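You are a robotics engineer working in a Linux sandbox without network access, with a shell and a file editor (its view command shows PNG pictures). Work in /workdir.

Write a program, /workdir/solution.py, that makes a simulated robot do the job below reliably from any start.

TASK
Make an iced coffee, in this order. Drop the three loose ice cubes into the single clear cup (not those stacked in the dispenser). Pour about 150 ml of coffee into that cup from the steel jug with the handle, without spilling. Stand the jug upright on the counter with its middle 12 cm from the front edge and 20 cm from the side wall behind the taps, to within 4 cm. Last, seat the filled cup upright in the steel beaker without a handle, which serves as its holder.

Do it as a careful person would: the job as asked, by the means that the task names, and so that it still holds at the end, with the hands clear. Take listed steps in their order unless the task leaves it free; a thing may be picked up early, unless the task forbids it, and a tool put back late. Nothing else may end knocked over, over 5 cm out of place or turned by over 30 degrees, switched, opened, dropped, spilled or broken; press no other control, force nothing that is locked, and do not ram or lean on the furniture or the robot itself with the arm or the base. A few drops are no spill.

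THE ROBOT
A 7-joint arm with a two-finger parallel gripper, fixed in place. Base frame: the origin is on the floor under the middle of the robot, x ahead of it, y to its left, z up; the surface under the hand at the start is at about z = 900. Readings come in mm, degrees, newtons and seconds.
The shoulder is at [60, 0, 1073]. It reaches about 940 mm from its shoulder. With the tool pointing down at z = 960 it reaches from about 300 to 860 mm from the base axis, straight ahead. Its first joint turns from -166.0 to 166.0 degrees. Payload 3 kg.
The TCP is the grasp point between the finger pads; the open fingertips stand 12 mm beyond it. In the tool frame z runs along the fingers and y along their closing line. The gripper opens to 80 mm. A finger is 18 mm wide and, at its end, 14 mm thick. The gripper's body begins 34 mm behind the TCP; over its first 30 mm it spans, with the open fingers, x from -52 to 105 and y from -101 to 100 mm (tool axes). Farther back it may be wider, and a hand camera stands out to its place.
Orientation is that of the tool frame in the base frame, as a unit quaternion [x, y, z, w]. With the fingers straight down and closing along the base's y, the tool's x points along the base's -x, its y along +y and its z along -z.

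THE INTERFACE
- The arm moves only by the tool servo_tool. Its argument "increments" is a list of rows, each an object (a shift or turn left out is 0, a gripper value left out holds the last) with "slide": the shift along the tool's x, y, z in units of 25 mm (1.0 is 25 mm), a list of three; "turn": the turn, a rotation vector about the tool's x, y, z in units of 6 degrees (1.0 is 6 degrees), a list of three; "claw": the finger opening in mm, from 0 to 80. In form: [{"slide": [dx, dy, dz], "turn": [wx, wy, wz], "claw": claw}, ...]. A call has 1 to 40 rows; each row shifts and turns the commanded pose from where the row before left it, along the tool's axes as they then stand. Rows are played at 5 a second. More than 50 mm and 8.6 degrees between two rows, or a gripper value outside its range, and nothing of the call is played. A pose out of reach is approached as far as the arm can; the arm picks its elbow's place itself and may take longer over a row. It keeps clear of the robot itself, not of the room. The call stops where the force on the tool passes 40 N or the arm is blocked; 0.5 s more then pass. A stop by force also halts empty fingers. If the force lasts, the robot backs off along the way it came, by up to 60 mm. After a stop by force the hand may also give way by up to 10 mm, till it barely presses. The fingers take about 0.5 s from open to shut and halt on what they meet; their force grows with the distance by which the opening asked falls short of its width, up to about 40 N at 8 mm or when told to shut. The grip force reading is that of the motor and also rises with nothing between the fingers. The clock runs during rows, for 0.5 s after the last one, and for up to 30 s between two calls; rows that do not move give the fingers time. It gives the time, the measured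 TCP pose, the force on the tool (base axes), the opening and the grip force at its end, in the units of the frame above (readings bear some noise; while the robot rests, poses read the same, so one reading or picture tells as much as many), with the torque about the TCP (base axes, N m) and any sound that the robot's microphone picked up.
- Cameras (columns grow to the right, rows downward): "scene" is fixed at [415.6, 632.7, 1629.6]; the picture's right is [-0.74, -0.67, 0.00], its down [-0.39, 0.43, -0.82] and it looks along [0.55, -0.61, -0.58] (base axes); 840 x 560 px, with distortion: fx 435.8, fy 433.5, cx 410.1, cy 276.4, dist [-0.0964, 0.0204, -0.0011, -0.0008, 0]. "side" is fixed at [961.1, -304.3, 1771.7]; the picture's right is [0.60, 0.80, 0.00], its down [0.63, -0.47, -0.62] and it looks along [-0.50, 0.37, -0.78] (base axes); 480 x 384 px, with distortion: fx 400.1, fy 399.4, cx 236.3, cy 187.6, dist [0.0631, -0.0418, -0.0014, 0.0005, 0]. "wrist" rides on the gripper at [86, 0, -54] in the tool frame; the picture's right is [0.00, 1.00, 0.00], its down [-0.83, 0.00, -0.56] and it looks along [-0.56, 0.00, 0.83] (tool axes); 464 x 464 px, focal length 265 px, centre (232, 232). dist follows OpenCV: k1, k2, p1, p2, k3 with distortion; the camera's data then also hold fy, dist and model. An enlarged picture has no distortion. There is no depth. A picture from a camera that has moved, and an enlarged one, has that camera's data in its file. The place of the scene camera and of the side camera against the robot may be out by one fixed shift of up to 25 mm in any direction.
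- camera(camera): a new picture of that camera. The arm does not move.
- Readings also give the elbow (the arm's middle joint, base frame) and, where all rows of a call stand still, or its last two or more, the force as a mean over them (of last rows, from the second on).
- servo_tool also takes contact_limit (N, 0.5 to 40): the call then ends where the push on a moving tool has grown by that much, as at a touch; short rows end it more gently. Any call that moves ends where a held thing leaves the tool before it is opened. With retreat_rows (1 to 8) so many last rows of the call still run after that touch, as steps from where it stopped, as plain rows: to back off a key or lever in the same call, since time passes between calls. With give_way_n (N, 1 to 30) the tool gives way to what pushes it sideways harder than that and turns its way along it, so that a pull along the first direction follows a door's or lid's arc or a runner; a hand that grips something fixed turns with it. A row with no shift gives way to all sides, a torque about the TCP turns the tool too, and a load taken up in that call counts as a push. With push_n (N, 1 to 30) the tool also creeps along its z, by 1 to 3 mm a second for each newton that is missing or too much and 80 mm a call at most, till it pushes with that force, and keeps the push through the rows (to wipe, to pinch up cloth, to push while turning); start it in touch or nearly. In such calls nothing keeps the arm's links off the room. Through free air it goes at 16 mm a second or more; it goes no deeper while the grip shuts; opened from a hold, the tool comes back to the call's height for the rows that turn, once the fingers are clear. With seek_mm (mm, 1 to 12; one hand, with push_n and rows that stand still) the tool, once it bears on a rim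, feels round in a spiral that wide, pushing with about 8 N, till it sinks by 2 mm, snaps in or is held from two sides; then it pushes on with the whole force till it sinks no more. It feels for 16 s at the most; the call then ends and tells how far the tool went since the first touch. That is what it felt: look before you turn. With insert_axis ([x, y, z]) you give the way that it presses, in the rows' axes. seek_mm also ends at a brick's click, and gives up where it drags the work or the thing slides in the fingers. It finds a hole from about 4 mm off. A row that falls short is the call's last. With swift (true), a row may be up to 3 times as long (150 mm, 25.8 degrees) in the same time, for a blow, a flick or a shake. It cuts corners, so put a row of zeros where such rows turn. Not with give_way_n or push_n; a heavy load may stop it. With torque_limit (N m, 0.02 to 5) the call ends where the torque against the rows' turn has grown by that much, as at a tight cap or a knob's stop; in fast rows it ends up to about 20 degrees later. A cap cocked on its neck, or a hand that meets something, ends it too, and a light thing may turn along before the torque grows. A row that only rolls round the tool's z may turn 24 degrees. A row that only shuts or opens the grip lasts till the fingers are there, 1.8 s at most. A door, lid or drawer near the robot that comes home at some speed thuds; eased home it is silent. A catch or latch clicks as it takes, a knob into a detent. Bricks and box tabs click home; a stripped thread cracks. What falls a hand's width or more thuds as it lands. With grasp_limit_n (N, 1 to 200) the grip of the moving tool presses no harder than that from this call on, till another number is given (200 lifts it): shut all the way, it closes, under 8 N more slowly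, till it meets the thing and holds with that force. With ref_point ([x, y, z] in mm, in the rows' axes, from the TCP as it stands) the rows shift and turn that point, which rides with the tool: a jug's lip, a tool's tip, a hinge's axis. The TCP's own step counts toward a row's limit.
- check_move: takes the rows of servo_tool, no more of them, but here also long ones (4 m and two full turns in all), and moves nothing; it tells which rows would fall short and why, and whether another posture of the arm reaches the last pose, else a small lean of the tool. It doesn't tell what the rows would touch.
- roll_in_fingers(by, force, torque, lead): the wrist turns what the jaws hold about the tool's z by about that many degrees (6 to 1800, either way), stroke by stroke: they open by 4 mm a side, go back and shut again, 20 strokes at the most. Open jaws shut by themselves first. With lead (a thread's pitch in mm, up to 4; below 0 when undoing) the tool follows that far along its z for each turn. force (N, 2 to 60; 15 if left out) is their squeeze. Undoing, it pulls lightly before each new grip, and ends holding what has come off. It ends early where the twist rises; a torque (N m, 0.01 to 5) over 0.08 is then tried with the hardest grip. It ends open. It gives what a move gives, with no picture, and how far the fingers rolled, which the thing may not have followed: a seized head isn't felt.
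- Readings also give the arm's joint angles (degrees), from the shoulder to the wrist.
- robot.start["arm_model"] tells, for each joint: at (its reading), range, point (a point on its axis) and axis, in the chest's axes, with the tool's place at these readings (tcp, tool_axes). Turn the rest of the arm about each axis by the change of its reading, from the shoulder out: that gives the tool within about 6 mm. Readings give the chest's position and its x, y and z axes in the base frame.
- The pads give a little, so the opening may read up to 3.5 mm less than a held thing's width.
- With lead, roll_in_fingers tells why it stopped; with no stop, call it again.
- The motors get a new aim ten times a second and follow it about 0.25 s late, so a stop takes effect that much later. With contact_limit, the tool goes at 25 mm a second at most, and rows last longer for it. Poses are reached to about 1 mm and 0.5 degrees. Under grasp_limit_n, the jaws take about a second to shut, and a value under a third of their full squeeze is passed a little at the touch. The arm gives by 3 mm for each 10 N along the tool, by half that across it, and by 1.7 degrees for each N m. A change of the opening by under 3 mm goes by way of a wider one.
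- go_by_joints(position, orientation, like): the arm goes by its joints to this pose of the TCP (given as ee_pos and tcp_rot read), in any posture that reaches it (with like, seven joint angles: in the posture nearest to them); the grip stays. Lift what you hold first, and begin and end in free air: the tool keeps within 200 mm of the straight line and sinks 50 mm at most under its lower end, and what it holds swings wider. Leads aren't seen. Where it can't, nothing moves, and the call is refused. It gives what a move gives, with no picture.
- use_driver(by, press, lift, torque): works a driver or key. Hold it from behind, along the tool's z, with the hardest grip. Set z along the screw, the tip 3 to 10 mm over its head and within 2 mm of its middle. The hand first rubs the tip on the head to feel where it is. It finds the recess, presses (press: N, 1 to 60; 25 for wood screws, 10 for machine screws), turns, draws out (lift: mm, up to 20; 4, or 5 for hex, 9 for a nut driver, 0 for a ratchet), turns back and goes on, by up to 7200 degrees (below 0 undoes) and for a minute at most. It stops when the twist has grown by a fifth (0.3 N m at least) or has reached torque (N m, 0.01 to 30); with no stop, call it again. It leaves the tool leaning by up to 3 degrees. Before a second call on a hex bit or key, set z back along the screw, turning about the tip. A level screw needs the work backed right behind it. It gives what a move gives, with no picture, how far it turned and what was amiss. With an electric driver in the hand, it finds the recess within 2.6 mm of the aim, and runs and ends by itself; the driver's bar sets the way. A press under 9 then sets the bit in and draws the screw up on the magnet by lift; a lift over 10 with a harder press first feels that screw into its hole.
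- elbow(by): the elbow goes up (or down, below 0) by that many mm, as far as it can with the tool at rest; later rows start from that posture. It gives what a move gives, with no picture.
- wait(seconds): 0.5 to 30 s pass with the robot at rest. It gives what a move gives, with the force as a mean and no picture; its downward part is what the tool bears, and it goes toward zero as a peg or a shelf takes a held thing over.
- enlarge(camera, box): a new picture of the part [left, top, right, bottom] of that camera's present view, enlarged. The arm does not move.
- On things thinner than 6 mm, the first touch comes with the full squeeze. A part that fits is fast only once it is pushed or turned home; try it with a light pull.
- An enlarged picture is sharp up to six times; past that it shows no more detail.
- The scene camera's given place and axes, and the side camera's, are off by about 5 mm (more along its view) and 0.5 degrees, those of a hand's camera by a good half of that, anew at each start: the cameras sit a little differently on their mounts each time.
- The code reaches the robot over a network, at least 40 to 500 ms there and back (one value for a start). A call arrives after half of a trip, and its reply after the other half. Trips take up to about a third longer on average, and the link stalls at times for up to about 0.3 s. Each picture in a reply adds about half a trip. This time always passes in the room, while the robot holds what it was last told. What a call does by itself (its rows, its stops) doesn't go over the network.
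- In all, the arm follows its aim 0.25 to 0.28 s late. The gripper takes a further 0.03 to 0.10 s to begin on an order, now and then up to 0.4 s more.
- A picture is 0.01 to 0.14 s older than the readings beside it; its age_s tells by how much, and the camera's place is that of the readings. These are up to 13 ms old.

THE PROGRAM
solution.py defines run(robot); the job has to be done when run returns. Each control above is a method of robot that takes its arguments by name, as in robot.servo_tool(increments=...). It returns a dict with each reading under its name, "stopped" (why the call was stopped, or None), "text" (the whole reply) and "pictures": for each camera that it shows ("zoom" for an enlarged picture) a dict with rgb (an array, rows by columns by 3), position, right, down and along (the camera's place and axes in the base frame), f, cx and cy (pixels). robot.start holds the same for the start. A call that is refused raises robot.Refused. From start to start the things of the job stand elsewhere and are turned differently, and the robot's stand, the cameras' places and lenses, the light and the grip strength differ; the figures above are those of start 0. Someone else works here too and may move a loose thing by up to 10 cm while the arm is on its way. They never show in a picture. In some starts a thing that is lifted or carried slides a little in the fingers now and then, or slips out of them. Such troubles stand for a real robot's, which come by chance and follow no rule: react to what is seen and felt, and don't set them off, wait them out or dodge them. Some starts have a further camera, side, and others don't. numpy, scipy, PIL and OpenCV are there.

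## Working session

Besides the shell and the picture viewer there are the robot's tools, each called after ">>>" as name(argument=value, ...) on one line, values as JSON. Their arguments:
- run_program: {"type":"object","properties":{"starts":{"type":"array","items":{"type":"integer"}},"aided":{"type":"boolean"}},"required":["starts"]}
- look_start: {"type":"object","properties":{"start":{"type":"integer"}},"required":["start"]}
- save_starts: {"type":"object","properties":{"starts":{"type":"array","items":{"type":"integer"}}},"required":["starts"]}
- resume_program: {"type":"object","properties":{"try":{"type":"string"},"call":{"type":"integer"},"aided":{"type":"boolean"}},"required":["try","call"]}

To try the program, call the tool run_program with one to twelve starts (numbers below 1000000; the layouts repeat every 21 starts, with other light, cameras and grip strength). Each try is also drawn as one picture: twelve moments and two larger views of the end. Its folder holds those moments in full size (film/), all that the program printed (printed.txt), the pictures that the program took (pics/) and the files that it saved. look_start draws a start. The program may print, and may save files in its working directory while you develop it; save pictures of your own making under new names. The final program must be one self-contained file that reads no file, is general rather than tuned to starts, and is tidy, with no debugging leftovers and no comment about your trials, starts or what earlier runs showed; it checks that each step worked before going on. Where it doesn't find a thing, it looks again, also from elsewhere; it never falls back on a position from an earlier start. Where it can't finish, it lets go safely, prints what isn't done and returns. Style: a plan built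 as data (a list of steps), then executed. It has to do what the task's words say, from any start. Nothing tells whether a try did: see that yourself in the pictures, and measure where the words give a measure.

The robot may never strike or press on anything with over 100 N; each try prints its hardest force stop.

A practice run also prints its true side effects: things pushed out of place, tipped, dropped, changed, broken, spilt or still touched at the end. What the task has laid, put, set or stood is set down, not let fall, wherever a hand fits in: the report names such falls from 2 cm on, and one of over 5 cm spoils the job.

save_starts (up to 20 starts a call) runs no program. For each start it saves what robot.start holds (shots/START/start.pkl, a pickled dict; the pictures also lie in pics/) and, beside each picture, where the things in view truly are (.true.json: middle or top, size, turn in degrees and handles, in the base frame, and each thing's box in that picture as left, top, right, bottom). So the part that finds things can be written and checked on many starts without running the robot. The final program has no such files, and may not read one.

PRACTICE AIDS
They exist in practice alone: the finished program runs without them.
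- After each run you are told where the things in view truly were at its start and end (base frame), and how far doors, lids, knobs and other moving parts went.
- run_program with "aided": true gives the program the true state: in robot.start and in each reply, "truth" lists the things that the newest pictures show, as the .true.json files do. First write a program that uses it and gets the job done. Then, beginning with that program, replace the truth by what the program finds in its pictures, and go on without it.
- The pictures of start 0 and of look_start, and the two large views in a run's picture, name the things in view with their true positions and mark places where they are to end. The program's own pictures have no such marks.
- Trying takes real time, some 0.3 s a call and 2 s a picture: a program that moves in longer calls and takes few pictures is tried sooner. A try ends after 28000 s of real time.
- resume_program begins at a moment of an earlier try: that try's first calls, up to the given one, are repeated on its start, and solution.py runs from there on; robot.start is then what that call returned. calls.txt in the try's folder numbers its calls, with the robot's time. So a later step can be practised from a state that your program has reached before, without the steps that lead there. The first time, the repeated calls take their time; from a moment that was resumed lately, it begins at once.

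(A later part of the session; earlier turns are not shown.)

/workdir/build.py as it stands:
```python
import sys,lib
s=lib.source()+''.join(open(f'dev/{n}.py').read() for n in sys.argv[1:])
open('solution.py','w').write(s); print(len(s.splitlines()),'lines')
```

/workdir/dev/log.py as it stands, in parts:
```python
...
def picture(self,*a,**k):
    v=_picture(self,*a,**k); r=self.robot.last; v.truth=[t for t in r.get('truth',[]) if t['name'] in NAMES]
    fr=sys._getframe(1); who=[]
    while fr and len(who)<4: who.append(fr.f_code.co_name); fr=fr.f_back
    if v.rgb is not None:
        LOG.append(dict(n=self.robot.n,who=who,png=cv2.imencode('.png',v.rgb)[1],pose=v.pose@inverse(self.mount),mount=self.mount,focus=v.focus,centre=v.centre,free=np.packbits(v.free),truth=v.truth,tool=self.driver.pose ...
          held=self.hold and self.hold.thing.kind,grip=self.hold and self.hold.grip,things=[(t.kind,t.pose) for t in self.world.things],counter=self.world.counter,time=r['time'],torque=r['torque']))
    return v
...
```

```bash
cd /workdir; cat src/f_motion.py src/g_ways.py
```

```text
# ---------------------------------------------------------------- moving

# The longest shift and turn of one row.
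SWIFT, STEADY, SLOW, FEELING = (32, 8), (18, 5), (10, 2.5), (3, 1.5)
# The room that the links, the hand, the fingers and a load need at the least.
LEAST_ROOM = np.array([17, 7, 1, 2])[:, None, None]
ROUTE_STEPS = 24


@dataclass
class Ways:
    """Ways to do one thing: the tool's key poses for each (ways, keys, 4, 4), and what speaks against each."""
    keys: np.ndarray
    cost: np.ndarray
    opening: float
    load: np.ndarray = None  # balls in the tool's frame
    touches: tuple = ()      # the things that the hand or its load is meant to reach
    split: int = 4           # checks between two keys

    def paths(self, chosen):
        keys = self.keys[chosen]
        between = line(keys[:, :-1], keys[:, 1:], self.split) if keys.shape[1] > 1 else keys[:, :0]
        return np.concatenate([keys[:, :1], between.reshape(len(keys), -1, 4, 4)], 1)


def reading_pose(reading):
    return at(reading["ee_pos"]) @ turned(Rotation.from_quat(reading["tcp_rot"]).as_rotvec())


def eased_chunks(keys, pace):
    """Poses a row apart along the keys, in chunks that fit one call and begin and end gently."""
    distance, angle = gap_between(keys[:-1], keys[1:])
    marks = np.concatenate([[0], np.cumsum(np.maximum(distance / pace[0], angle / pace[1]) + 1e-6)])
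    chunks = int(np.ceil(marks[-1] / 36))
    size = marks[-1] / chunks
    rows = np.arange(int(np.ceil(size)) + (3 if size > 1 else 0))
    speed = np.minimum(np.minimum(rows + 1, len(rows) - rows) / 4, 1)
    for chunk in range(chunks):
        position = np.interp(size * (chunk + np.cumsum(speed) / speed.sum()), marks, np.arange(len(keys)))
        index = np.minimum(position.astype(int), len(keys) - 2)
        share = (position - index)[:, None]
        poses = turned(turn_between(keys[index], keys[index + 1]) * share) @ keys[index]
        poses[:, :3, 3] = place(keys[index]) * (1 - share) + place(keys[index + 1]) * share
        yield poses


class Driver:
    """Moves the arm along paths that it has tried in its model first, and keeps the latest readings."""

    def __init__(self, robot, world):
        self.robot, self.world, self.arm = robot, world, Arm(robot.start)
        self.random = np.random.default_rng(0)
        self.note(robot.start)

    def note(self, reading):
        self.pose, self.joints = reading_pose(reading), np.array(reading["joint angles"], float)
        self.opening = reading["opening"]
        return reading

    def play(self, keys, pace, **options):
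        """Pass through the key poses. Gives the reason if the arm was stopped."""
        for poses in eased_chunks(np.concatenate([self.pose[None], np.reshape(keys, (-1, 4, 4))]), pace):
            steps = inverse(np.concatenate([self.pose[None], poses[:-1]])) @ poses
            turns = np.degrees(turn_between(np.eye(4), steps))
            rows = [{"slide": (s / 25).tolist(), "turn": (t / 6).tolist()} for s, t in zip(place(steps), turns)]
            stopped = self.note(self.robot.servo_tool(increments=rows, **options))["stopped"]
            distance, angle = gap_between(self.pose, poses[-1])
            if stopped or distance > 12 or angle > 4:
                return stopped or "the arm fell short"
        return None

    def move(self, keys, pace, **options):
        stopped = self.play(keys, pace, **options)
        if stopped:
            raise Trouble(stopped)

    def set_opening(self, width, **options):
        if options or abs(width - self.opening) > 3:
            self.note(self.robot.servo_tool(increments=[{"claw": width}], **options))

    def weigh(self, seconds):
        """What the tool bears, in newtons."""
        return -self.note(self.robot.wait(seconds=seconds))["mean force"][2]

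    def margins(self, joints, poses, ways, near):
        """The room to spare round each part (parts, paths, steps); near the work, what is to be touched is left out."""
        world, touches = self.world, ways.touches if near else ()
        rooms = [world.arm_clearance(self.arm, joints), world.clearance(poses, HAND_BALLS, touches),
                 world.clearance(poses, finger_balls(ways.opening), touches, worktop=not near)]
        rooms.append(np.full_like(rooms[0], 99) if ways.load is None
                     else world.clearance(poses, ways.load, touches, worktop=not near))
        return np.array(rooms) - LEAST_ROOM

    def judge(self, joints, ways, chosen):
        """The cost of the chosen ways when they are begun at these joints; infinite where they can't be done."""
        cost = np.full(len(chosen), np.inf)
        if len(chosen):
            paths = ways.paths(chosen)
            trail, smooth = self.arm.follow(joints, paths)
            least = self.margins(trail[smooth], paths[smooth], ways, near=True).min(-1)
            cost[smooth] = np.where(least.min(0) < 0, np.inf, 3 * np.exp(-least / 12).sum(0)
                                    + 2 * self.arm.strain(trail[smooth]).max(-1))
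        return cost + ways.cost[chosen]

    def rate(self, ways, effort=0.0):
        """The least cost of each way in any posture; effort weighs how far the joints have to go to get there."""
        chosen, joints = self.arm.postures(ways.keys[:, 0], swings=(-35, 0, 35))
        cost = np.full(len(ways.keys), np.inf)
        np.minimum.at(cost, chosen, self.judge(joints, ways, chosen) + effort * length(joints - self.joints))
        return cost

    def at_ease(self, point, reach=450, rise=200):
        """A point on the way from the shoulder to this one where the hand can turn freely."""
        away = (point - self.arm.shoulder) * (1, 1, 0)
        return self.arm.shoulder + away / length(away)[..., None] * reach + np.multiply(rise, (0, 0, 1))

    def routes(self, goal, count):
        """Random arcs from here to the goal. They turn either way round, and keep a load as upright as it is."""
        share = np.linspace(0, 1, ROUTE_STEPS + 1)[None, 1:, None]
        first, last = place(self.pose), place(goal)
        span = length(last - first)
        boldness = self.random.uniform(0, 1, (count, 1, 1))
        second, third = [end + boldness * (self.random.normal(size=(count, 1, 3)) * (30 + 0.25 * span)
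                                           + self.random.uniform(0, 150 + 0.5 * span, (count, 1, 1)) * (0, 0, 1)
                                           + self.random.uniform(0, 1.2, (count, 1, 1)) ** 2 * (self.at_ease(end) - end))
                         for end in (first, last)]
        x, y, z, w = Rotation.from_rotvec(turn_between(self.pose, goal)).as_quat()
        twist = wrap(2 * np.degrees(np.arctan2(z, w)))
        rest = turn_between(self.pose, turn("z", -twist) @ goal)
        twist = twist - 360 * np.sign(twist) * (self.random.uniform(size=(count, 1)) < abs(twist) / 400)
        early, late = self.random.uniform(0, 0.4, (2, count, 1, 1)) * boldness
        done = np.clip((share - early) / (1 - early - late), 0, 1)
        poses = turn("z", twist * done[..., 0]) @ turned(rest * done) @ self.pose
        poses[..., :3, 3] = ((1 - share) ** 3 * first + 3 * (1 - share) ** 2 * share * second
                             + 3 * (1 - share) * share ** 2 * third + share ** 3 * last)
        return poses

    def best_route(self, ways, way, count):
        """The best of some routes to the beginning of one way: (cost, poses)."""
        routes = self.routes(ways.keys[way, 0], count)
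        trail, smooth = self.arm.follow(self.joints, routes)
        trail, routes = trail[smooth], routes[smooth]
        if not len(routes):
            return np.inf, None
        margins = self.margins(trail, routes, ways, near=False)
        here = self.margins(self.joints[None, None], self.pose[None, None], ways, near=False)
        needed = np.minimum(np.minimum(here, np.maximum(margins[..., -1:], 0)) - 3, 12)
        stride = length(np.diff(place(routes), axis=1, prepend=np.tile(place(self.pose), (len(routes), 1, 1))))
        lowest = np.array([(0, 0, FINGER_TIP)]) if ways.load is None else ways.load[:, :3]
        height = apply(routes, lowest)[..., 2].min(-1) - COUNTER_HEIGHT
        cost = (4 * np.exp(-margins / 25).sum(0).mean(-1) + 2 * np.exp(-margins.min(-1) / 12).sum(0)
                + (stride * np.clip(1 - height / (TALLEST + 25), 0, 1)).sum(-1) / 60 + stride.sum(-1) / 600
                + self.arm.strain(trail).max(-1) * 2 + np.abs(np.diff(trail, axis=1)).max(-1).sum(-1) / 300)
        cost[(margins < needed).any((0, 2))] = np.inf
        best = np.argsort(cost)[:12]
        cost = cost[best] + self.judge(trail[best, -1], ways, np.full(len(best), way))
        return cost.min(), routes[best[cost.argmin()]]

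    def travel(self, ways, pace, detours=2):
        """Go to the beginning of the best way that can be got to, and tell which one that is."""
        rating = self.rate(ways, effort=1 / 160)
        order = [way for way in np.argsort(rating) if np.isfinite(rating[way])]
        for tried, count in ((order[:3], 60), (order[:8], 150)):
            found = [(*self.best_route(ways, way, count), way) for way in tried]
            cost, route, way = min(found, key=lambda option: option[0], default=(np.inf, None, None))
            if np.isfinite(cost):
                self.move(route, pace)
                return way
        if not order or not detours:
            raise NoWay("no clear way leads there")
        stops = np.tile(ways.keys[order[:4], :1], (6, 1, 1, 1, 1))
        for stop, (reach, rise) in zip(stops, itertools.product((350, 450, 550), (120, 300))):
            stop[..., :3, 3] = self.at_ease(place(stop), reach, rise)
        stops = stops.reshape(-1, 1, 4, 4)
        self.travel(Ways(stops, self.random.uniform(0, 2, len(stops)), ways.opening, ways.load), pace, 0)
        return self.travel(ways, pace, detours - 1)


# ---------------------------------------------------------------- ways to look, grip, pour and set down
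# A grip is the tool's pose in the frame of the thing that it holds.

STANDOFF = 100
POUR_FROM, POUR_LIMIT = 38, 80


@dataclass
class Grips:
    """A family of grips, and what speaks against each."""
    poses: np.ndarray
    cost: np.ndarray
    opening: float       # of the fingers, before the grip and after it
    widths: tuple        # the openings that show the thing to be held
    squeeze: float = 200
    lift: int = 45


def cube_grips(opening=42):
    face, skew, lean, side = grid(range(0, 360, 90), (-24, -12, 0, 12, 24), range(-40, 41, 20), (-10, 0, 10))
    poses = turn("z", face + skew) @ turn("y", lean) @ turn("x", side) @ DOWN
    tips = np.transpose(grid((-9, 9), (-opening / 2 - 14, opening / 2 + 14), (FINGER_TIP,)))
    poses[:, :3, 3] = -4 * poses[:, :3, 2]
    poses[:, 2, 3] += 3 - apply(poses, tips)[..., 2].min(-1)
    cost = (skew / 22) ** 2 + (lean / 30) ** 2 + (side / 10) ** 2
    return Grips(poses, cost, opening, widths=(14, 30), squeeze=15, lift=STANDOFF)


def handle_grips():
    """Across the top of the jug's handle."""
    lean, flip = grid(range(-20, 41, 10), (0, 180))
    return Grips(shift(-58, 0, 92) @ turn("y", -lean) @ DOWN @ turn("z", flip), ((lean - 15) / 45) ** 2, 46, (10, 20))


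def rim_grips(sides, leans, radius, height, taper):
    """On a vessel's wall just under its rim, well above what is in it."""
    side, lean, flip = grid(sides, leans, (0, 180))
    on_wall = shift(0, radius, height) @ turn("x", -taper) @ shift(z=np.abs(lean) / 15 - 14)
    return Grips(turn("z", side) @ on_wall @ turn("y", lean) @ DOWN @ turn("z", flip), (lean / 35) ** 2, 28, (1, 7))


CUBE_GRIPS, HANDLE_GRIPS = cube_grips(), handle_grips()
CUP_SIDES = range(0, 360, 15)
CUP_GRIPS = rim_grips(CUP_SIDES, range(-45, 46, 15), CUP_WALL, CUP_HEIGHT, CUP_TAPER)
JUG_RIM_GRIPS = rim_grips((-20, 0, 20, 40, 140, 160, 180, 200), (-15, 0, 15), JUG_RIM, JUG_HEIGHT, JUG_TAPER)


@dataclass
class Hold:
    """A thing in the fingers."""
    thing: Thing
    grip: np.ndarray
    family: Grips

    def balls(self):
        """The balls that cover it, in the tool's frame."""
        balls = LOAD_BALLS[self.thing.kind]
        return np.column_stack([apply(inverse(self.grip), balls[:, :3]), balls[:, 3]])


def ways_to_take(thing, grips, prospects=0.0):
    there = thing.pose @ grips.poses
    before = there @ shift(z=-STANDOFF) if thing.kind == "cube" else shift(z=STANDOFF) @ there
    return Ways(np.stack([before, there], 1), grips.cost + prospects, grips.opening, touches=(thing,))


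def ways_to_drop(hold, cup):
    side, lean = grid(range(0, 360, 20), range(-45, 46, 15))
    there = cup.pose @ shift(z=CUP_HEIGHT + 2) @ turn("z", side) @ turn("y", lean) @ DOWN
    return Ways(np.stack([there @ shift(z=-70), there], 1), (lean / 30) ** 2, 30, hold.balls(), (cup,))


def pouring(angle):
    """The jug's pose at this tilt, in a frame at the cup's foot: its lip low over the cup, its belly clear."""
    behind = np.interp(angle, (0, POUR_FROM), (72, 13))
    above = 11 + 31 / np.tan(np.radians(np.maximum(angle, POUR_FROM)))
    return shift(-behind, 0, CUP_HEIGHT + above) @ turn("y", angle) @ shift(-JUG_LIP, 0, -JUG_HEIGHT)


def ways_to_pour(hold, cup):
    sides = turn("z", np.arange(0, 360, 10))[:, None]
    keys = cup.pose @ sides @ pouring(np.array([0, POUR_FROM / 2, POUR_FROM, 50, 63, POUR_LIMIT - 4])) @ hold.grip
    return Ways(keys, np.zeros(len(keys)), 15, hold.balls(), touches=(hold.thing,), split=2)


def ways_to_set(hold, poses, cost=0.0, height=50, into=None):
    """Straight down from this height to one of the poses, and up again with open fingers."""
    keys = np.stack([shift(z=height) @ poses, poses, shift(z=STANDOFF) @ poses], 1) @ hold.grip
    return Ways(keys, np.zeros(len(keys)) + cost, hold.family.opening, hold.balls(), (hold.thing, into), split=3)


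def ways_to_stand(hold, world, goal):
    """The goal comes to lie between the middle of the jug's body and that of the whole jug."""
    return ways_to_set(hold, world.standing(*goal, np.arange(0, 360, 15)) @ shift(-JUG_MIDDLE / 2))


def ways_to_seat(hold, beaker):
    seats = beaker.pose @ shift(z=BEAKER_SEAT) @ turn("z", np.arange(0, 360, 10))
    return ways_to_set(hold, seats, height=BEAKER_HEIGHT - BEAKER_SEAT + 25, into=beaker)


def free_places(world, thing, goal, turns=(0,)):
    """Poses on bare worktop with room all round, and away from the jug's goal."""
    x, y, angle = grid(range(150, 481, 55), range(290, 601, 50), turns)
    poses = world.standing(x, y, angle)
    room = world.distance(place(poses @ shift(z=15)), without=(thing,), worktop=False)
    return poses[(room > 85) & (np.hypot(x - DRAIN[0], y - DRAIN[1]) > DRAIN_RADIUS + 50)
                 & (np.hypot(x - goal[0], y - goal[1]) > 180)]


def viewpoints(point, distance):
    """Tool poses from which the hand camera has the point a little above the middle of its picture."""
    slant, side, roll = grid((0, 15, 30, 45), range(0, 360, 45), range(0, 360, 30))
    slant, side, roll = [values[(slant > 0) | (side == 0)] for values in (slant, side, roll)]
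    sight = at(point) @ turn("z", side) @ turn("y", slant) @ DOWN @ turn("z", roll) @ shift(z=-distance)
    return sight @ turn("x", -14) @ inverse(CAMERA_IN_TOOL), (slant / 30) ** 2


def viewpoints_with(point, grip):
    """Tool poses round the point that keep the load upright and above everything."""
    side, x, y, z = grid(range(0, 360, 30), range(-150, 151, 75), range(-150, 151, 75), (135, 190))
    poses = shift(point[0], point[1], COUNTER_HEIGHT + z) @ turn("z", side) @ shift(x, y) @ grip
    sight = place(poses @ CAMERA_IN_TOOL) - point
    slant = np.degrees(np.arccos(sight[:, 2] / length(sight)))
    return poses, (slant / 30) ** 2 + (z - 135) / 100
```

```bash
cd /workdir; cat src/h_job.py; cat lib.py geo.py lay.py mont.py
```

```text
# ---------------------------------------------------------------- the job

JUG_GOAL = (120, 200)
SURVEY_SPOTS = [(170, 440), (160, 200), (400, 420), (560, 470), (520, 700), (330, 560)]
HEIGHTS = {"cube": CUBE_HEIGHT, "cup": CUP_HEIGHT, "jug": JUG_HEIGHT, "beaker": BEAKER_HEIGHT}
ML_PER_NEWTON, ML_PER_DEGREE = 102, 9.5
EASY, HOPELESS = 6.5, 15  # costs of taking the jug and pouring from it


class Job:
    """The steps of the job. Each may be begun anew after a trouble, and goes on from what is already done."""

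    def __init__(self, robot):
        self.robot = robot
        self.world = World(None, unseen=TALLEST)
        self.driver = Driver(robot, self.world)
        self.mount = np.eye(4)
        self.survey_views = []
        self.hold = None
        self.way_out = []
        self.full_weight, self.poured = None, 0.0

    # ------------------------------------------------------------ looking

    def load(self):
        return self.hold.balls() if self.hold else None

    def free_of_hand(self):
        balls = finger_balls(self.driver.opening)
        return free_pixels(np.concatenate([balls, self.load()]) if self.hold else balls)

    def picture(self):
        view = View.of(self.robot.camera(camera="wrist")["pictures"]["wrist"])
        view.pose, view.free = view.pose @ self.mount, self.free_of_hand()
        return view

    def look_at(self, point, distance, radius, earlier=()):
        """A picture that shows the circle round the point, taken from elsewhere than the earlier ones."""
        poses, cost = viewpoints_with(point, self.hold.grip) if self.carries_vessel() else viewpoints(point, distance)
        cameras = poses @ CAMERA_IN_TOOL
        circles = apply(inverse(cameras), point + np.concatenate([ring(radius, 0, 12), ring(radius / 2, 0, 4)]))
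        cost = cost + 8 * (1 - View(np.eye(4), free=self.free_of_hand()).shows(circles).mean(-1))
        for view in earlier:
            cost = cost + 3 * np.exp(-(length(place(cameras) - place(view.pose)) / 110) ** 2)
        best = np.argsort(cost)[:240]
        self.travel(Ways(poses[best, None], cost[best], self.driver.opening, self.load()))
        return self.picture()

    def survey(self, cubes):
        """Find the counter, then the loose things on it."""
        world = self.world
        if world.counter is None:
            world.counter = guess_counter([View.of(picture) for picture in self.robot.start["pictures"].values()])
        for spot in SURVEY_SPOTS:
            self.survey_views.append(self.look_at(place(world.standing(*spot)), 400, 110, self.survey_views))
        world.counter = fit_counter(self.survey_views, world.counter)
        world.things = []
        for kind, count in (("beaker", 1), ("jug", 1), ("cup", 1), ("cube", cubes)):
            found = search(self.survey_views, world, kind)[:count]
            if len(found) < count:
                raise Trouble(f"a {kind} isn't to be seen")
            world.things += [Thing(kind, pose) for pose in found]
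        world.unseen = 0

    def confirm(self, view, thing):
        """Correct the thing's place by a picture. Gives how far it was out, or None if it isn't there."""
        pose = fit_thing(view, self.world, thing)
        if pose is None:
            return None
        error, thing.pose = length(place(pose) - place(thing.pose)), pose
        return error

    def find_again(self, thing):
        """Look for a thing from several sides, first round the place where it was."""
        world, views = self.world, []
        around = place(thing.pose) * (1, 1, 0) + (0, 0, COUNTER_HEIGHT + HEIGHTS[thing.kind] / 2)
        world.unseen = TALLEST
        for points in ([around] * 3, [place(world.standing(*spot)) for spot in SURVEY_SPOTS]):
            for point in points:
                views.append(self.look_at(point, 370, 120, views))
            found = search(views, world, thing.kind, without=thing)
            if found:
                thing.pose, world.unseen = found[0], 0
                return
        raise Trouble(f"the {thing.kind} isn't to be seen")

    def inspect(self, thing):
        """Measure a thing from close by, and find it again if it has been moved."""
        for _ in range(3):
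            view = self.look_at(place(thing.pose @ shift(z=HEIGHTS[thing.kind])), 210, 60)
            if self.confirm(view, thing) is not None:
                return
            self.find_again(thing)
        raise Trouble(f"the {thing.kind} isn't where it seemed to be")

    def expect(self, thing):
        """A last look before the hand closes in."""
        error = self.confirm(self.picture(), thing)
        if error is None or error > 12:
            raise Trouble(f"the {thing.kind} is no longer where it was")

    # ------------------------------------------------------------ holding

    def carries_vessel(self):
        return self.hold is not None and self.hold.thing.kind != "cube"

    def travel(self, ways):
        way = self.driver.travel(ways, STEADY if self.carries_vessel() else SWIFT)
        self.check_hold()
        return way

    def has_lost_hold(self):
        return self.hold is not None and not self.hold.family.widths[0] < self.driver.opening < self.hold.family.widths[1]

    def check_hold(self):
        if self.has_lost_hold():
            raise Trouble(f"the {self.hold.thing.kind} isn't in the fingers")

    def leave(self):
        """Go back out of the narrow place that the hand is in."""
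        way_out, self.way_out = self.way_out, []
        if len(way_out):
            self.driver.move(way_out, SLOW if self.carries_vessel() else STEADY)

    def take(self, thing, grips, prospects=0.0):
        """Grip a thing and lift it. prospects is, for each grip, what it will cost in the steps to come."""
        driver = self.driver
        driver.set_opening(grips.opening)
        way = self.travel(ways_to_take(thing, grips, prospects))
        self.expect(thing)
        before, there = ways_to_take(thing, grips).keys[way]
        self.way_out = [before]
        driver.move(line(before, there, 4)[0], STEADY)
        driver.move(there, FEELING, contact_limit=3.5)
        driver.set_opening(0, grasp_limit_n=grips.squeeze)
        self.world.things.remove(thing)
        self.hold = Hold(thing, inverse(thing.pose) @ driver.pose, grips)
        self.check_hold()
        driver.move(line(there, before, STANDOFF)[grips.lift - 1], SLOW)
        self.check_hold()
        self.way_out = []

    def let_go(self, opening=None):
        """Open the fingers. Gives the thing, as standing under the place where it was held."""
        hold, self.hold = self.hold, None
        pose = self.driver.pose @ inverse(hold.grip)
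        hold.thing.pose = shift(*place(pose)[:2], COUNTER_HEIGHT) @ turn("z", heading(pose))
        self.driver.set_opening(opening or hold.family.opening)
        return hold.thing

    def set_down(self, keys, slack=25):
        """Lower the held thing until it is borne, no more than slack above its place, and let go of it."""
        driver = self.driver
        above, there, clear = keys
        self.way_out = [above]
        driver.move(above, SLOW)
        touched = driver.play(shift(z=-15) @ there, FEELING, contact_limit=4)
        self.check_hold()
        if not touched or place(driver.pose)[2] > place(there)[2] + slack:
            raise Trouble(f"the {self.hold.thing.kind} doesn't come to rest at its place")
        self.way_out = [clear]
        self.world.things.append(self.let_go())
        self.leave()

    def put_aside(self):
        """Set the held thing down where it came from, or else at a free place."""
        thing = self.hold.thing
        places = np.concatenate([thing.pose[None], free_places(self.world, thing, JUG_GOAL)])
        poses = (places[:, None] @ turn("z", np.arange(0, 360, 60))).reshape(-1, 4, 4)
        ways = ways_to_set(self.hold, poses, length(place(poses) - place(thing.pose)) / 150)
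        self.set_down(ways.keys[self.travel(ways)])

    def recover(self, trouble):
        """After a trouble: note a lost load, get the hand into the clear, and give up a grip that leads nowhere."""
        if self.has_lost_hold():
            self.world.things.append(self.let_go())
        self.leave()
        if self.hold and isinstance(trouble, NoWay):
            self.put_aside()

    # ------------------------------------------------------------ the steps

    def drop_cube(self):
        driver, cup = self.driver, self.world.one("cup")
        if not self.hold:
            cubes = [thing for thing in self.world.things if thing.kind == "cube"]
            cube = min(cubes, key=lambda cube: driver.rate(ways_to_take(cube, CUBE_GRIPS)).min())
            self.inspect(cube)
            self.take(cube, CUBE_GRIPS)
        self.inspect(cup)
        way = self.travel(ways_to_drop(self.hold, cup))
        self.expect(cup)
        before, there = ways_to_drop(self.hold, cup).keys[way]
        self.way_out = [before]
        driver.move(line(before, there, 2), SLOW)
        self.check_hold()
        self.let_go(30)
        self.leave()

    def taking_costs(self):
        """For each grip on the handle, the cost of taking the jug where it stands."""
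        return np.minimum(self.driver.rate(ways_to_take(self.world.one("jug"), HANDLE_GRIPS)), HOPELESS)

    def pouring_costs(self, grips):
        """For each of these grips, the cost of pouring into the cup where it stands."""
        jug, cup = self.world.one("jug"), self.world.one("cup")
        return np.minimum([self.driver.rate(ways_to_pour(Hold(jug, grip, HANDLE_GRIPS), cup)).min()
                           for grip in grips], HOPELESS)

    def better_places(self, thing, turns, cost):
        """Free poses for the thing, and what cost() would be with the thing at each."""
        home, poses, costs = thing.pose, free_places(self.world, thing, JUG_GOAL, turns), []
        for thing.pose in poses:
            costs.append(cost() + length(place(thing.pose) - place(home)) / 300)
        thing.pose = home
        return poses, np.array(costs)

    def make_room(self):
        """Shift the cup, or else the jug, if the arm couldn't well take the jug and pour as they stand.

        Gives the cost of the pour for each grip on the handle.
        """
        cup, jug = self.world.one("cup"), self.world.one("jug")
        for shifts in range(3):
            self.inspect(jug)
            taking, pours = self.taking_costs(), self.pouring_costs(HANDLE_GRIPS.poses)
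            if (taking + pours).min() < EASY or shifts == 2:
                return np.where(pours < HOPELESS, pours, np.inf)
            few = np.concatenate([flip + 2 * np.argsort(taking[flip::2])[:1] for flip in (0, 1)])
            for_cup = self.better_places(cup, (0,), lambda: min(taking[few] + self.pouring_costs(HANDLE_GRIPS.poses[few])))
            for_jug = self.better_places(jug, range(0, 360, 60), lambda: min(self.taking_costs() + pours) + 1.5)
            if for_cup[1].min() < for_jug[1].min():
                poses, costs = for_cup
                self.shift_thing(cup, CUP_GRIPS, (poses[:, None] @ turn("z", np.arange(0, 360, 45))).reshape(-1, 4, 4),
                                 np.repeat(costs, 8))
            else:
                self.shift_thing(jug, JUG_RIM_GRIPS, *for_jug)

    def shift_thing(self, thing, grips, poses, costs):
        best = np.argsort(costs)[:40]
        self.inspect(thing)
        self.take(thing, grips)
        ways = ways_to_set(self.hold, poses[best], 2 * costs[best])
        self.set_down(ways.keys[self.travel(ways)])
        self.inspect(thing)

    def standing_costs(self, goal):
        jug = self.world.one("jug")
        return np.array([self.driver.rate(ways_to_stand(Hold(jug, grip, HANDLE_GRIPS), self.world, goal)).min()
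                         for grip in HANDLE_GRIPS.poses])

    def pour(self, amount):
        driver = self.driver
        if self.hold and self.hold.family is not HANDLE_GRIPS:
            self.put_aside()
        if not self.hold:
            prospects = self.make_room() + self.standing_costs(JUG_GOAL)
            self.take(self.world.one("jug"), HANDLE_GRIPS, prospects)
        if self.full_weight is None:
            self.full_weight = driver.weigh(20)
        cup = self.world.one("cup")
        self.inspect(cup)
        ways = ways_to_pour(self.hold, cup)
        keys = ways.keys[self.travel(ways)]
        over_cup = keys[0] @ inverse(pouring(0) @ self.hold.grip)
        self.way_out = keys[2::-1]
        driver.move(keys[:3], SLOW)
        angle = POUR_FROM
        while True:
            self.poured = (self.full_weight - driver.weigh(2 if self.poured < amount - 55 else 10)) * ML_PER_NEWTON
            self.check_hold()
            if self.poured > amount - 5 or angle >= POUR_LIMIT:
                break
            angle += min(4, 0.8 * (amount - self.poured) / ML_PER_DEGREE)
            driver.move(over_cup @ pouring(angle) @ self.hold.grip, FEELING)
            self.way_out = over_cup @ pouring(np.linspace(angle, 0, 12)[1:]) @ self.hold.grip
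            driver.weigh(1.5)
        self.leave()
        self.poured = (self.full_weight - driver.weigh(15)) * ML_PER_NEWTON
        print(f"poured {self.poured:.0f} ml")
        if self.poured < amount - 18:
            raise Trouble("too little coffee has been poured")

    def stand_jug(self, goal):
        if not self.hold:
            self.inspect(self.world.one("jug"))
            self.take(self.world.one("jug"), HANDLE_GRIPS, self.standing_costs(goal))
        jug, ways = self.hold.thing, ways_to_stand(self.hold, self.world, goal)
        self.set_down(ways.keys[self.travel(ways)])
        self.inspect(jug)
        if length(self.world.on_counter(place(jug.pose @ shift(JUG_MIDDLE / 2)))[:2] - goal) > 25:
            raise Trouble("the jug stands beside its place")

    def seat_cup(self):
        beaker = self.world.one("beaker")
        if not self.hold:
            cup = self.world.one("cup")
            self.inspect(beaker)
            self.inspect(cup)
            one_side = CUP_GRIPS.poses[:len(CUP_GRIPS.poses) // len(CUP_SIDES)]
            seating = [self.driver.rate(ways_to_seat(Hold(cup, grip, CUP_GRIPS), beaker)).min() for grip in one_side]
            self.take(cup, CUP_GRIPS, np.tile(seating, len(CUP_SIDES)))
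        self.inspect(beaker)
        way = self.travel(ways_to_seat(self.hold, beaker))
        self.expect(beaker)
        self.set_down(ways_to_seat(self.hold, beaker).keys[way], slack=12)

    def give_up(self):
        pass


# ---------------------------------------------------------------- the plan

@dataclass
class Step:
    what: str
    action: callable
    arguments: tuple = ()


COFFEE_ML, CUBES, ATTEMPTS = 150, 3, 5
PLAN = [
    Step("find the things", Job.survey, (CUBES,)),
    *[Step(f"drop ice cube {number + 1} into the cup", Job.drop_cube) for number in range(CUBES)],
    Step("pour the coffee", Job.pour, (COFFEE_ML,)),
    Step("stand the jug at its place", Job.stand_jug, (JUG_GOAL,)),
    Step("seat the cup in the beaker", Job.seat_cup),
]


def carry_out(job, step):
    trouble = None
    for _ in range(ATTEMPTS):
        try:
            if trouble:
                job.recover(trouble)
            step.action(job, *step.arguments)
            return True
        except (Trouble, job.robot.Refused) as error:
            trouble = error
            print(f"{step.what}: {trouble}")
    return False


def run(robot):
    job = Job(robot)
    for number, step in enumerate(PLAN):
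        if not carry_out(job, step):
            job.give_up()
            print("not done:", "; ".join(left.what for left in PLAN[number:]))
            return
        print("done:", step.what)
import glob,types,sys
def source(upto='z'):
    return ''.join(open(f).read() for f in sorted(glob.glob('/workdir/src/*.py')) if f.split('/')[-1][0]<=upto)
def module(upto='z'):
    m=types.ModuleType('sol'); sys.modules['sol']=m; src=source(upto); open('/tmp/sol_built.py','w').write(src); exec(compile(src,'/tmp/sol_built.py','exec'),m.__dict__); return m
import json,pickle,numpy as np,cv2
from lay import truth,frame
def proj(p,P):
    P=np.asarray(P,float); d=P-np.asarray(p['position'])
    z=d@np.asarray(p['along']); zz=np.where(z>1,z,np.nan)
    x=d@np.asarray(p['right'])/zz; y=d@np.asarray(p['down'])/zz
    if p.get('dist') is not None:
        k1,k2,p1,p2,k3=p['dist']; r2=x*x+y*y
        r2=np.where(r2<2.0,r2,np.nan)
        g=1+r2*(k1+r2*(k2+r2*k3))
        x,y=x*g+2*p1*x*y+p2*(r2+2*x*x),y*g+p1*(r2+2*y*y)+2*p2*x*y
    return np.stack([p['cx']+p['f']*x,p['cy']+p.get('fy',p['f'])*y],-1)
def ray(p,uv):
    uv=np.asarray(uv,float).reshape(-1,2)
    K=np.array([[p['f'],0,p['cx']],[0,p.get('fy',p['f']),p['cy']],[0,0,1]])
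    d=np.asarray(p['dist'],float) if p.get('dist') is not None else None
    xy=cv2.undistortPoints(uv.reshape(-1,1,2),K,d).reshape(-1,2)
    r=xy[:,:1]*np.asarray(p['right'])+xy[:,1:]*np.asarray(p['down'])+np.asarray(p['along'])
    return r/np.linalg.norm(r,axis=1,keepdims=True)
def tocounter(p,o,a):
    R=np.array([[np.cos(a),-np.sin(a),0],[np.sin(a),np.cos(a),0],[0,0,1]])
    q=dict(p); q['position']=R.T@(np.asarray(p['position'])-np.array([o[0],o[1],900]))
    for k in ('right','down','along'): q[k]=R.T@np.asarray(p[k])
    return q
def load(i):
    s=pickle.load(open(f'/workdir/shots/{i}/start.pkl','rb')); T=truth(i); o,a,R=frame(T)
    return s,T,o,a,{c:tocounter(p,o,a) for c,p in s['pictures'].items()}
def warp(p,P):
    uv=proj(p,P).astype(np.float32); h,w=p['rgb'].shape[:2]
    ok=(uv[...,0]>=0)&(uv[...,0]<=w-1)&(uv[...,1]>=0)&(uv[...,1]<=h-1)
    uv=np.nan_to_num(uv,nan=-1)
    return cv2.remap(p['rgb'],uv[...,0],uv[...,1],cv2.INTER_LINEAR),ok
def loadpic(f):
    p=json.load(open(f.replace('.png','.json'))); p['rgb']=cv2.imread(f)[...,::-1].copy()
    for k in ('position','right','down','along'): p[k]=np.array(p[k],float)
    return p
def planeview(p,o,ex,ey,xr,yr,s=4,grid=10,lab=2):
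    xs=np.arange(xr[0],xr[1],1/s); ys=np.arange(yr[1],yr[0],-1/s)
    X,Y=np.meshgrid(xs,ys); P=np.asarray(o,float)+X[...,None]*np.asarray(ex,float)+Y[...,None]*np.asarray(ey,float)
    im,ok=warp(p,P); im=im[...,::-1].copy(); g=im.copy()
    for x in range(int(np.ceil(xr[0]/grid))*grid,int(xr[1]),grid):
        c=int((x-xr[0])*s); cv2.line(g,(c,0),(c,9999),(0,255,0),1)
        if x%(lab*grid)==0: cv2.putText(im,str(x),(c+1,im.shape[0]-4),0,.4,(255,255,0)); cv2.putText(g,str(x),(c+1,im.shape[0]-4),0,.4,(255,255,0))
    for y in range(int(np.ceil(yr[0]/grid))*grid,int(yr[1]),grid):
        c=int((yr[1]-y)*s); cv2.line(g,(0,c),(9999,c),(0,255,0),1)
        if y%(lab*grid)==0: cv2.putText(im,str(y),(1,c-1),0,.4,(255,255,0)); cv2.putText(g,str(y),(1,c-1),0,.4,(255,255,0))
    return cv2.addWeighted(im,.7,g,.3,0)
import json,pickle,glob,numpy as np
def truth(i):
    T={}
    for c in ['wrist','scene','side']:
        try: t=json.load(open(f'/workdir/shots/{i}/pics/000_{c}.true.json'))
        except: continue
        for th in t['things']:
            T[(th['name'],tuple(th.get('centre',th.get('top'))))]=th
    return list(T.values())
def frame(things):
    c=[t for t in things if t['name']=='right counter corner'][0]
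    a=np.radians(c['yaw']+90); R=np.array([[np.cos(a),-np.sin(a)],[np.sin(a),np.cos(a)]])
    o=np.array(c['top'][:2])-R@np.array([160,310])
    return o,a,R
if __name__=='__main__':
  for i in range(21):
    s=pickle.load(open(f'shots/{i}/start.pkl','rb'))
    T=truth(i); o,a,R=frame(T)
    f=lambda p:tuple(int(round(x)) for x in R.T@(np.array(p[:2])-o))
    g=lambda n:[t for t in T if t['name']==n]
    j=g('steel milk jug')[0]
    print(i,'yaw',round(np.degrees(a)),'base',f([0,0]),'tcp',f(s['ee_pos']),'ice',[f(t['centre']) for t in g('ice cube')],'cup',f(g('plastic cup')[0]['centre']),round(np.hypot(*g('plastic cup')[0]['centre'][:2])),'bk',f(g('steel beaker')[0]['centre']),round(np.hypot(*g('steel beaker')[0]['centre'][:2])),'jug',f(j['centre']),round((j['yaw']-np.degrees(a)+180)%360-180), 'cam',f(s['pictures']['scene']['position']))
import sys,cv2,numpy as np
def montage(ims,cols,out=None,labels=None):
    h=max(i.shape[0] for i in ims); w=max(i.shape[1] for i in ims)
    rows=(len(ims)+cols-1)//cols
    M=np.zeros((rows*h,cols*w,3),np.uint8)
    for k,i in enumerate(ims):
        if i.ndim==2: i=cv2.cvtColor(i,cv2.COLOR_GRAY2BGR)
        r,c=divmod(k,cols); M[r*h:r*h+i.shape[0],c*w:c*w+i.shape[1]]=i
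        if labels: cv2.putText(M,str(labels[k]),(c*w+4,r*h+18),0,0.6,(0,255,0),2)
    if out: cv2.imwrite(out,M)
    return M
if __name__=='__main__':
    out=sys.argv[1]; cols=int(sys.argv[2]); sc=float(sys.argv[3]); fs=sys.argv[4:]
    ims=[cv2.resize(cv2.imread(f),None,fx=sc,fy=sc,interpolation=cv2.INTER_AREA if sc<1 else cv2.INTER_CUBIC) for f in fs]
    montage(ims,cols,out,[f.replace('shots/','').replace('/pics','').replace('.png','')[-22:] for f in fs])
```

```bash
cd /workdir; sed -i "s/time=r\['time'\],torque=r\['torque'\]/time=r.get('time')/" dev/log.py; python3 build.py truth_eyes log
```

```text
1148 lines
```

>>> run_program(starts=[3], aided=true)

```text
start 3: the program ran to its end; ended at 348 s after 125 calls; force stops 0; side effects: none; picture: runs/018_start3/film.png
truly, at the start (base frame, mm): ice cube middle [385.0, 213.0, 909.0], turned -174.0 degrees; plastic cup middle [428.0, 642.0, 959.0], turned 139.0 degrees; ice cube middle [559.0, 156.0, 909.0], turned 38.0 degrees; ice cube middle [521.0, 84.0, 909.0], turned 163.0 degrees; steel milk jug middle [365.0, 376.0, 955.0], turned 100.0 degrees; right counter corner top [417.0, 304.0, 900.0], turned -45.0 degrees; steel beaker middle [490.0, 753.0, 944.0], turned -169.0 degrees; soda menu tile middle [453.0, -311.0, 1224.0], slid to -0.0 (shut 0.0, open 2.0)
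truly, at the end (base frame, mm): ice cube middle [476.0, 756.0, 980.0], turned -2.0 degrees; plastic cup middle [489.0, 753.0, 983.0], turned 164.0 degrees; ice cube middle [500.0, 766.0, 980.0], turned -6.0 degrees; ice cube middle [500.0, 743.0, 979.0], turned 84.0 degrees; steel milk jug middle [454.0, 205.0, 955.0], turned 150.0 degrees; right counter corner top [417.0, 304.0, 900.0], turned -45.0 degrees; steel beaker middle [489.0, 753.0, 944.0], turned -170.0 degrees; espresso key middle [706.0, 858.0, 1254.0], slid to -0.0 (shut 0.0, open 2.0); ristretto key middle [685.0, 904.0, 1254.0], slid to -0.0 (shut 0.0, open 2.0); double key middle [728.0, 813.0, 1254.0], slid to -0.0 (shut 0.0, open 2.0); lungo key middle [749.0, 768.0, 1254.0], slid to -0.0 (shut 0.0, open 2.0); standby key middle [703.0, 868.0, 1325.0], slid to -0.0 (shut 0.0, open 2.0); americano key middle [770.0, 723.0, 1254.0], slid to -0.0 (shut 0.0, open 2.0); drip grate middle [791.0, 760.0, 988.0], turned -65.0 degrees; hot water key middle [791.0, 677.0, 1254.0], slid to -0.0 (shut 0.0, open 2.0); right pick-up tray middle [177.0, 568.0, 916.0], slid to 0.0 (shut 0.0, open 135.0)
truly, parts that move: soda menu tile slides from 0 (shut) to 2 (open) mm: -0 at the start, -0 to -0 on the way, -0 at the end; right pick-up tray slides from 0 (shut) to 135 (open) mm: 0 at the start, 0 to 0 on the way, 0 at the end; americano key slides from 0 (shut) to 2 (open) mm: -0 at the start, -0 to -0 on the way, -0 at the end; lungo key slides from 0 (shut) to 2 (open) mm: -0 at the start, -0 to -0 on the way, -0 at the end; hot water key slides from 0 (shut) to 2 (open) mm: -0 at the start, -0 to -0 on the way, -0 at the end; double key slides from 0 (shut) to 2 (open) mm: -0 at the start, -0 to -0 on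 the way, -0 at the end; rinse key slides from 0 (shut) to 2 (open) mm: -0 at the start, -0 to -0 on the way, -0 at the end; espresso key slides from 0 (shut) to 2 (open) mm: -0 at the start, -0 to -0 on the way, -0 at the end
done: find the things
done: drop ice cube 1 into the cup
done: drop ice cube 2 into the cup
done: drop ice cube 3 into the cup
poured 151 ml
done: pour the coffee
done: stand the jug at its place
done: seat the cup in the beaker
cpu 11 pictures 27
```

View /workdir/runs/018_start3/film.png

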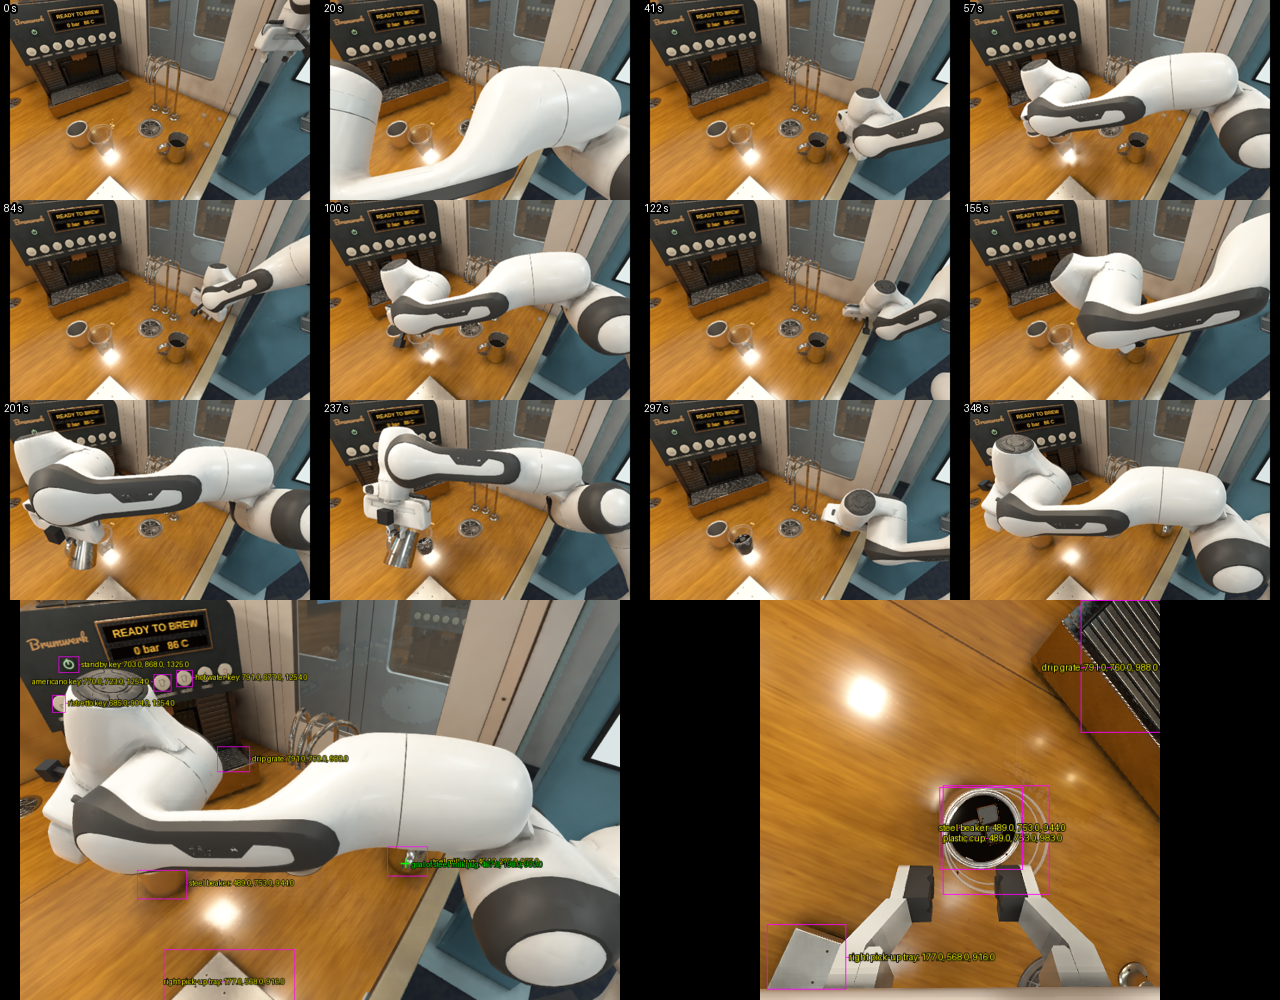

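```bash
cd /workdir; ls runs/018_start3 runs/018_start3/pics | head -30; du -sh runs/018_start3; df -h . | tail -1
```

```text
runs/018_start3:
calls.txt
film
film.png
log.pkl
pics
printed.txt
solution.py

runs/018_start3/pics:
000_scene.json
000_scene.png
000_side.json
000_side.png
000_wrist.json
000_wrist.png
003_wrist.json
003_wrist.png
005_wrist.json
005_wrist.png
008_wrist.json
008_wrist.png
010_wrist.json
010_wrist.png
013_wrist.json
013_wrist.png
015_wrist.json
015_wrist.png
018_wrist.json
018_wrist.png
23M	runs/018_start3
/dev/vda        252G  1.6G   80G   2% /
```

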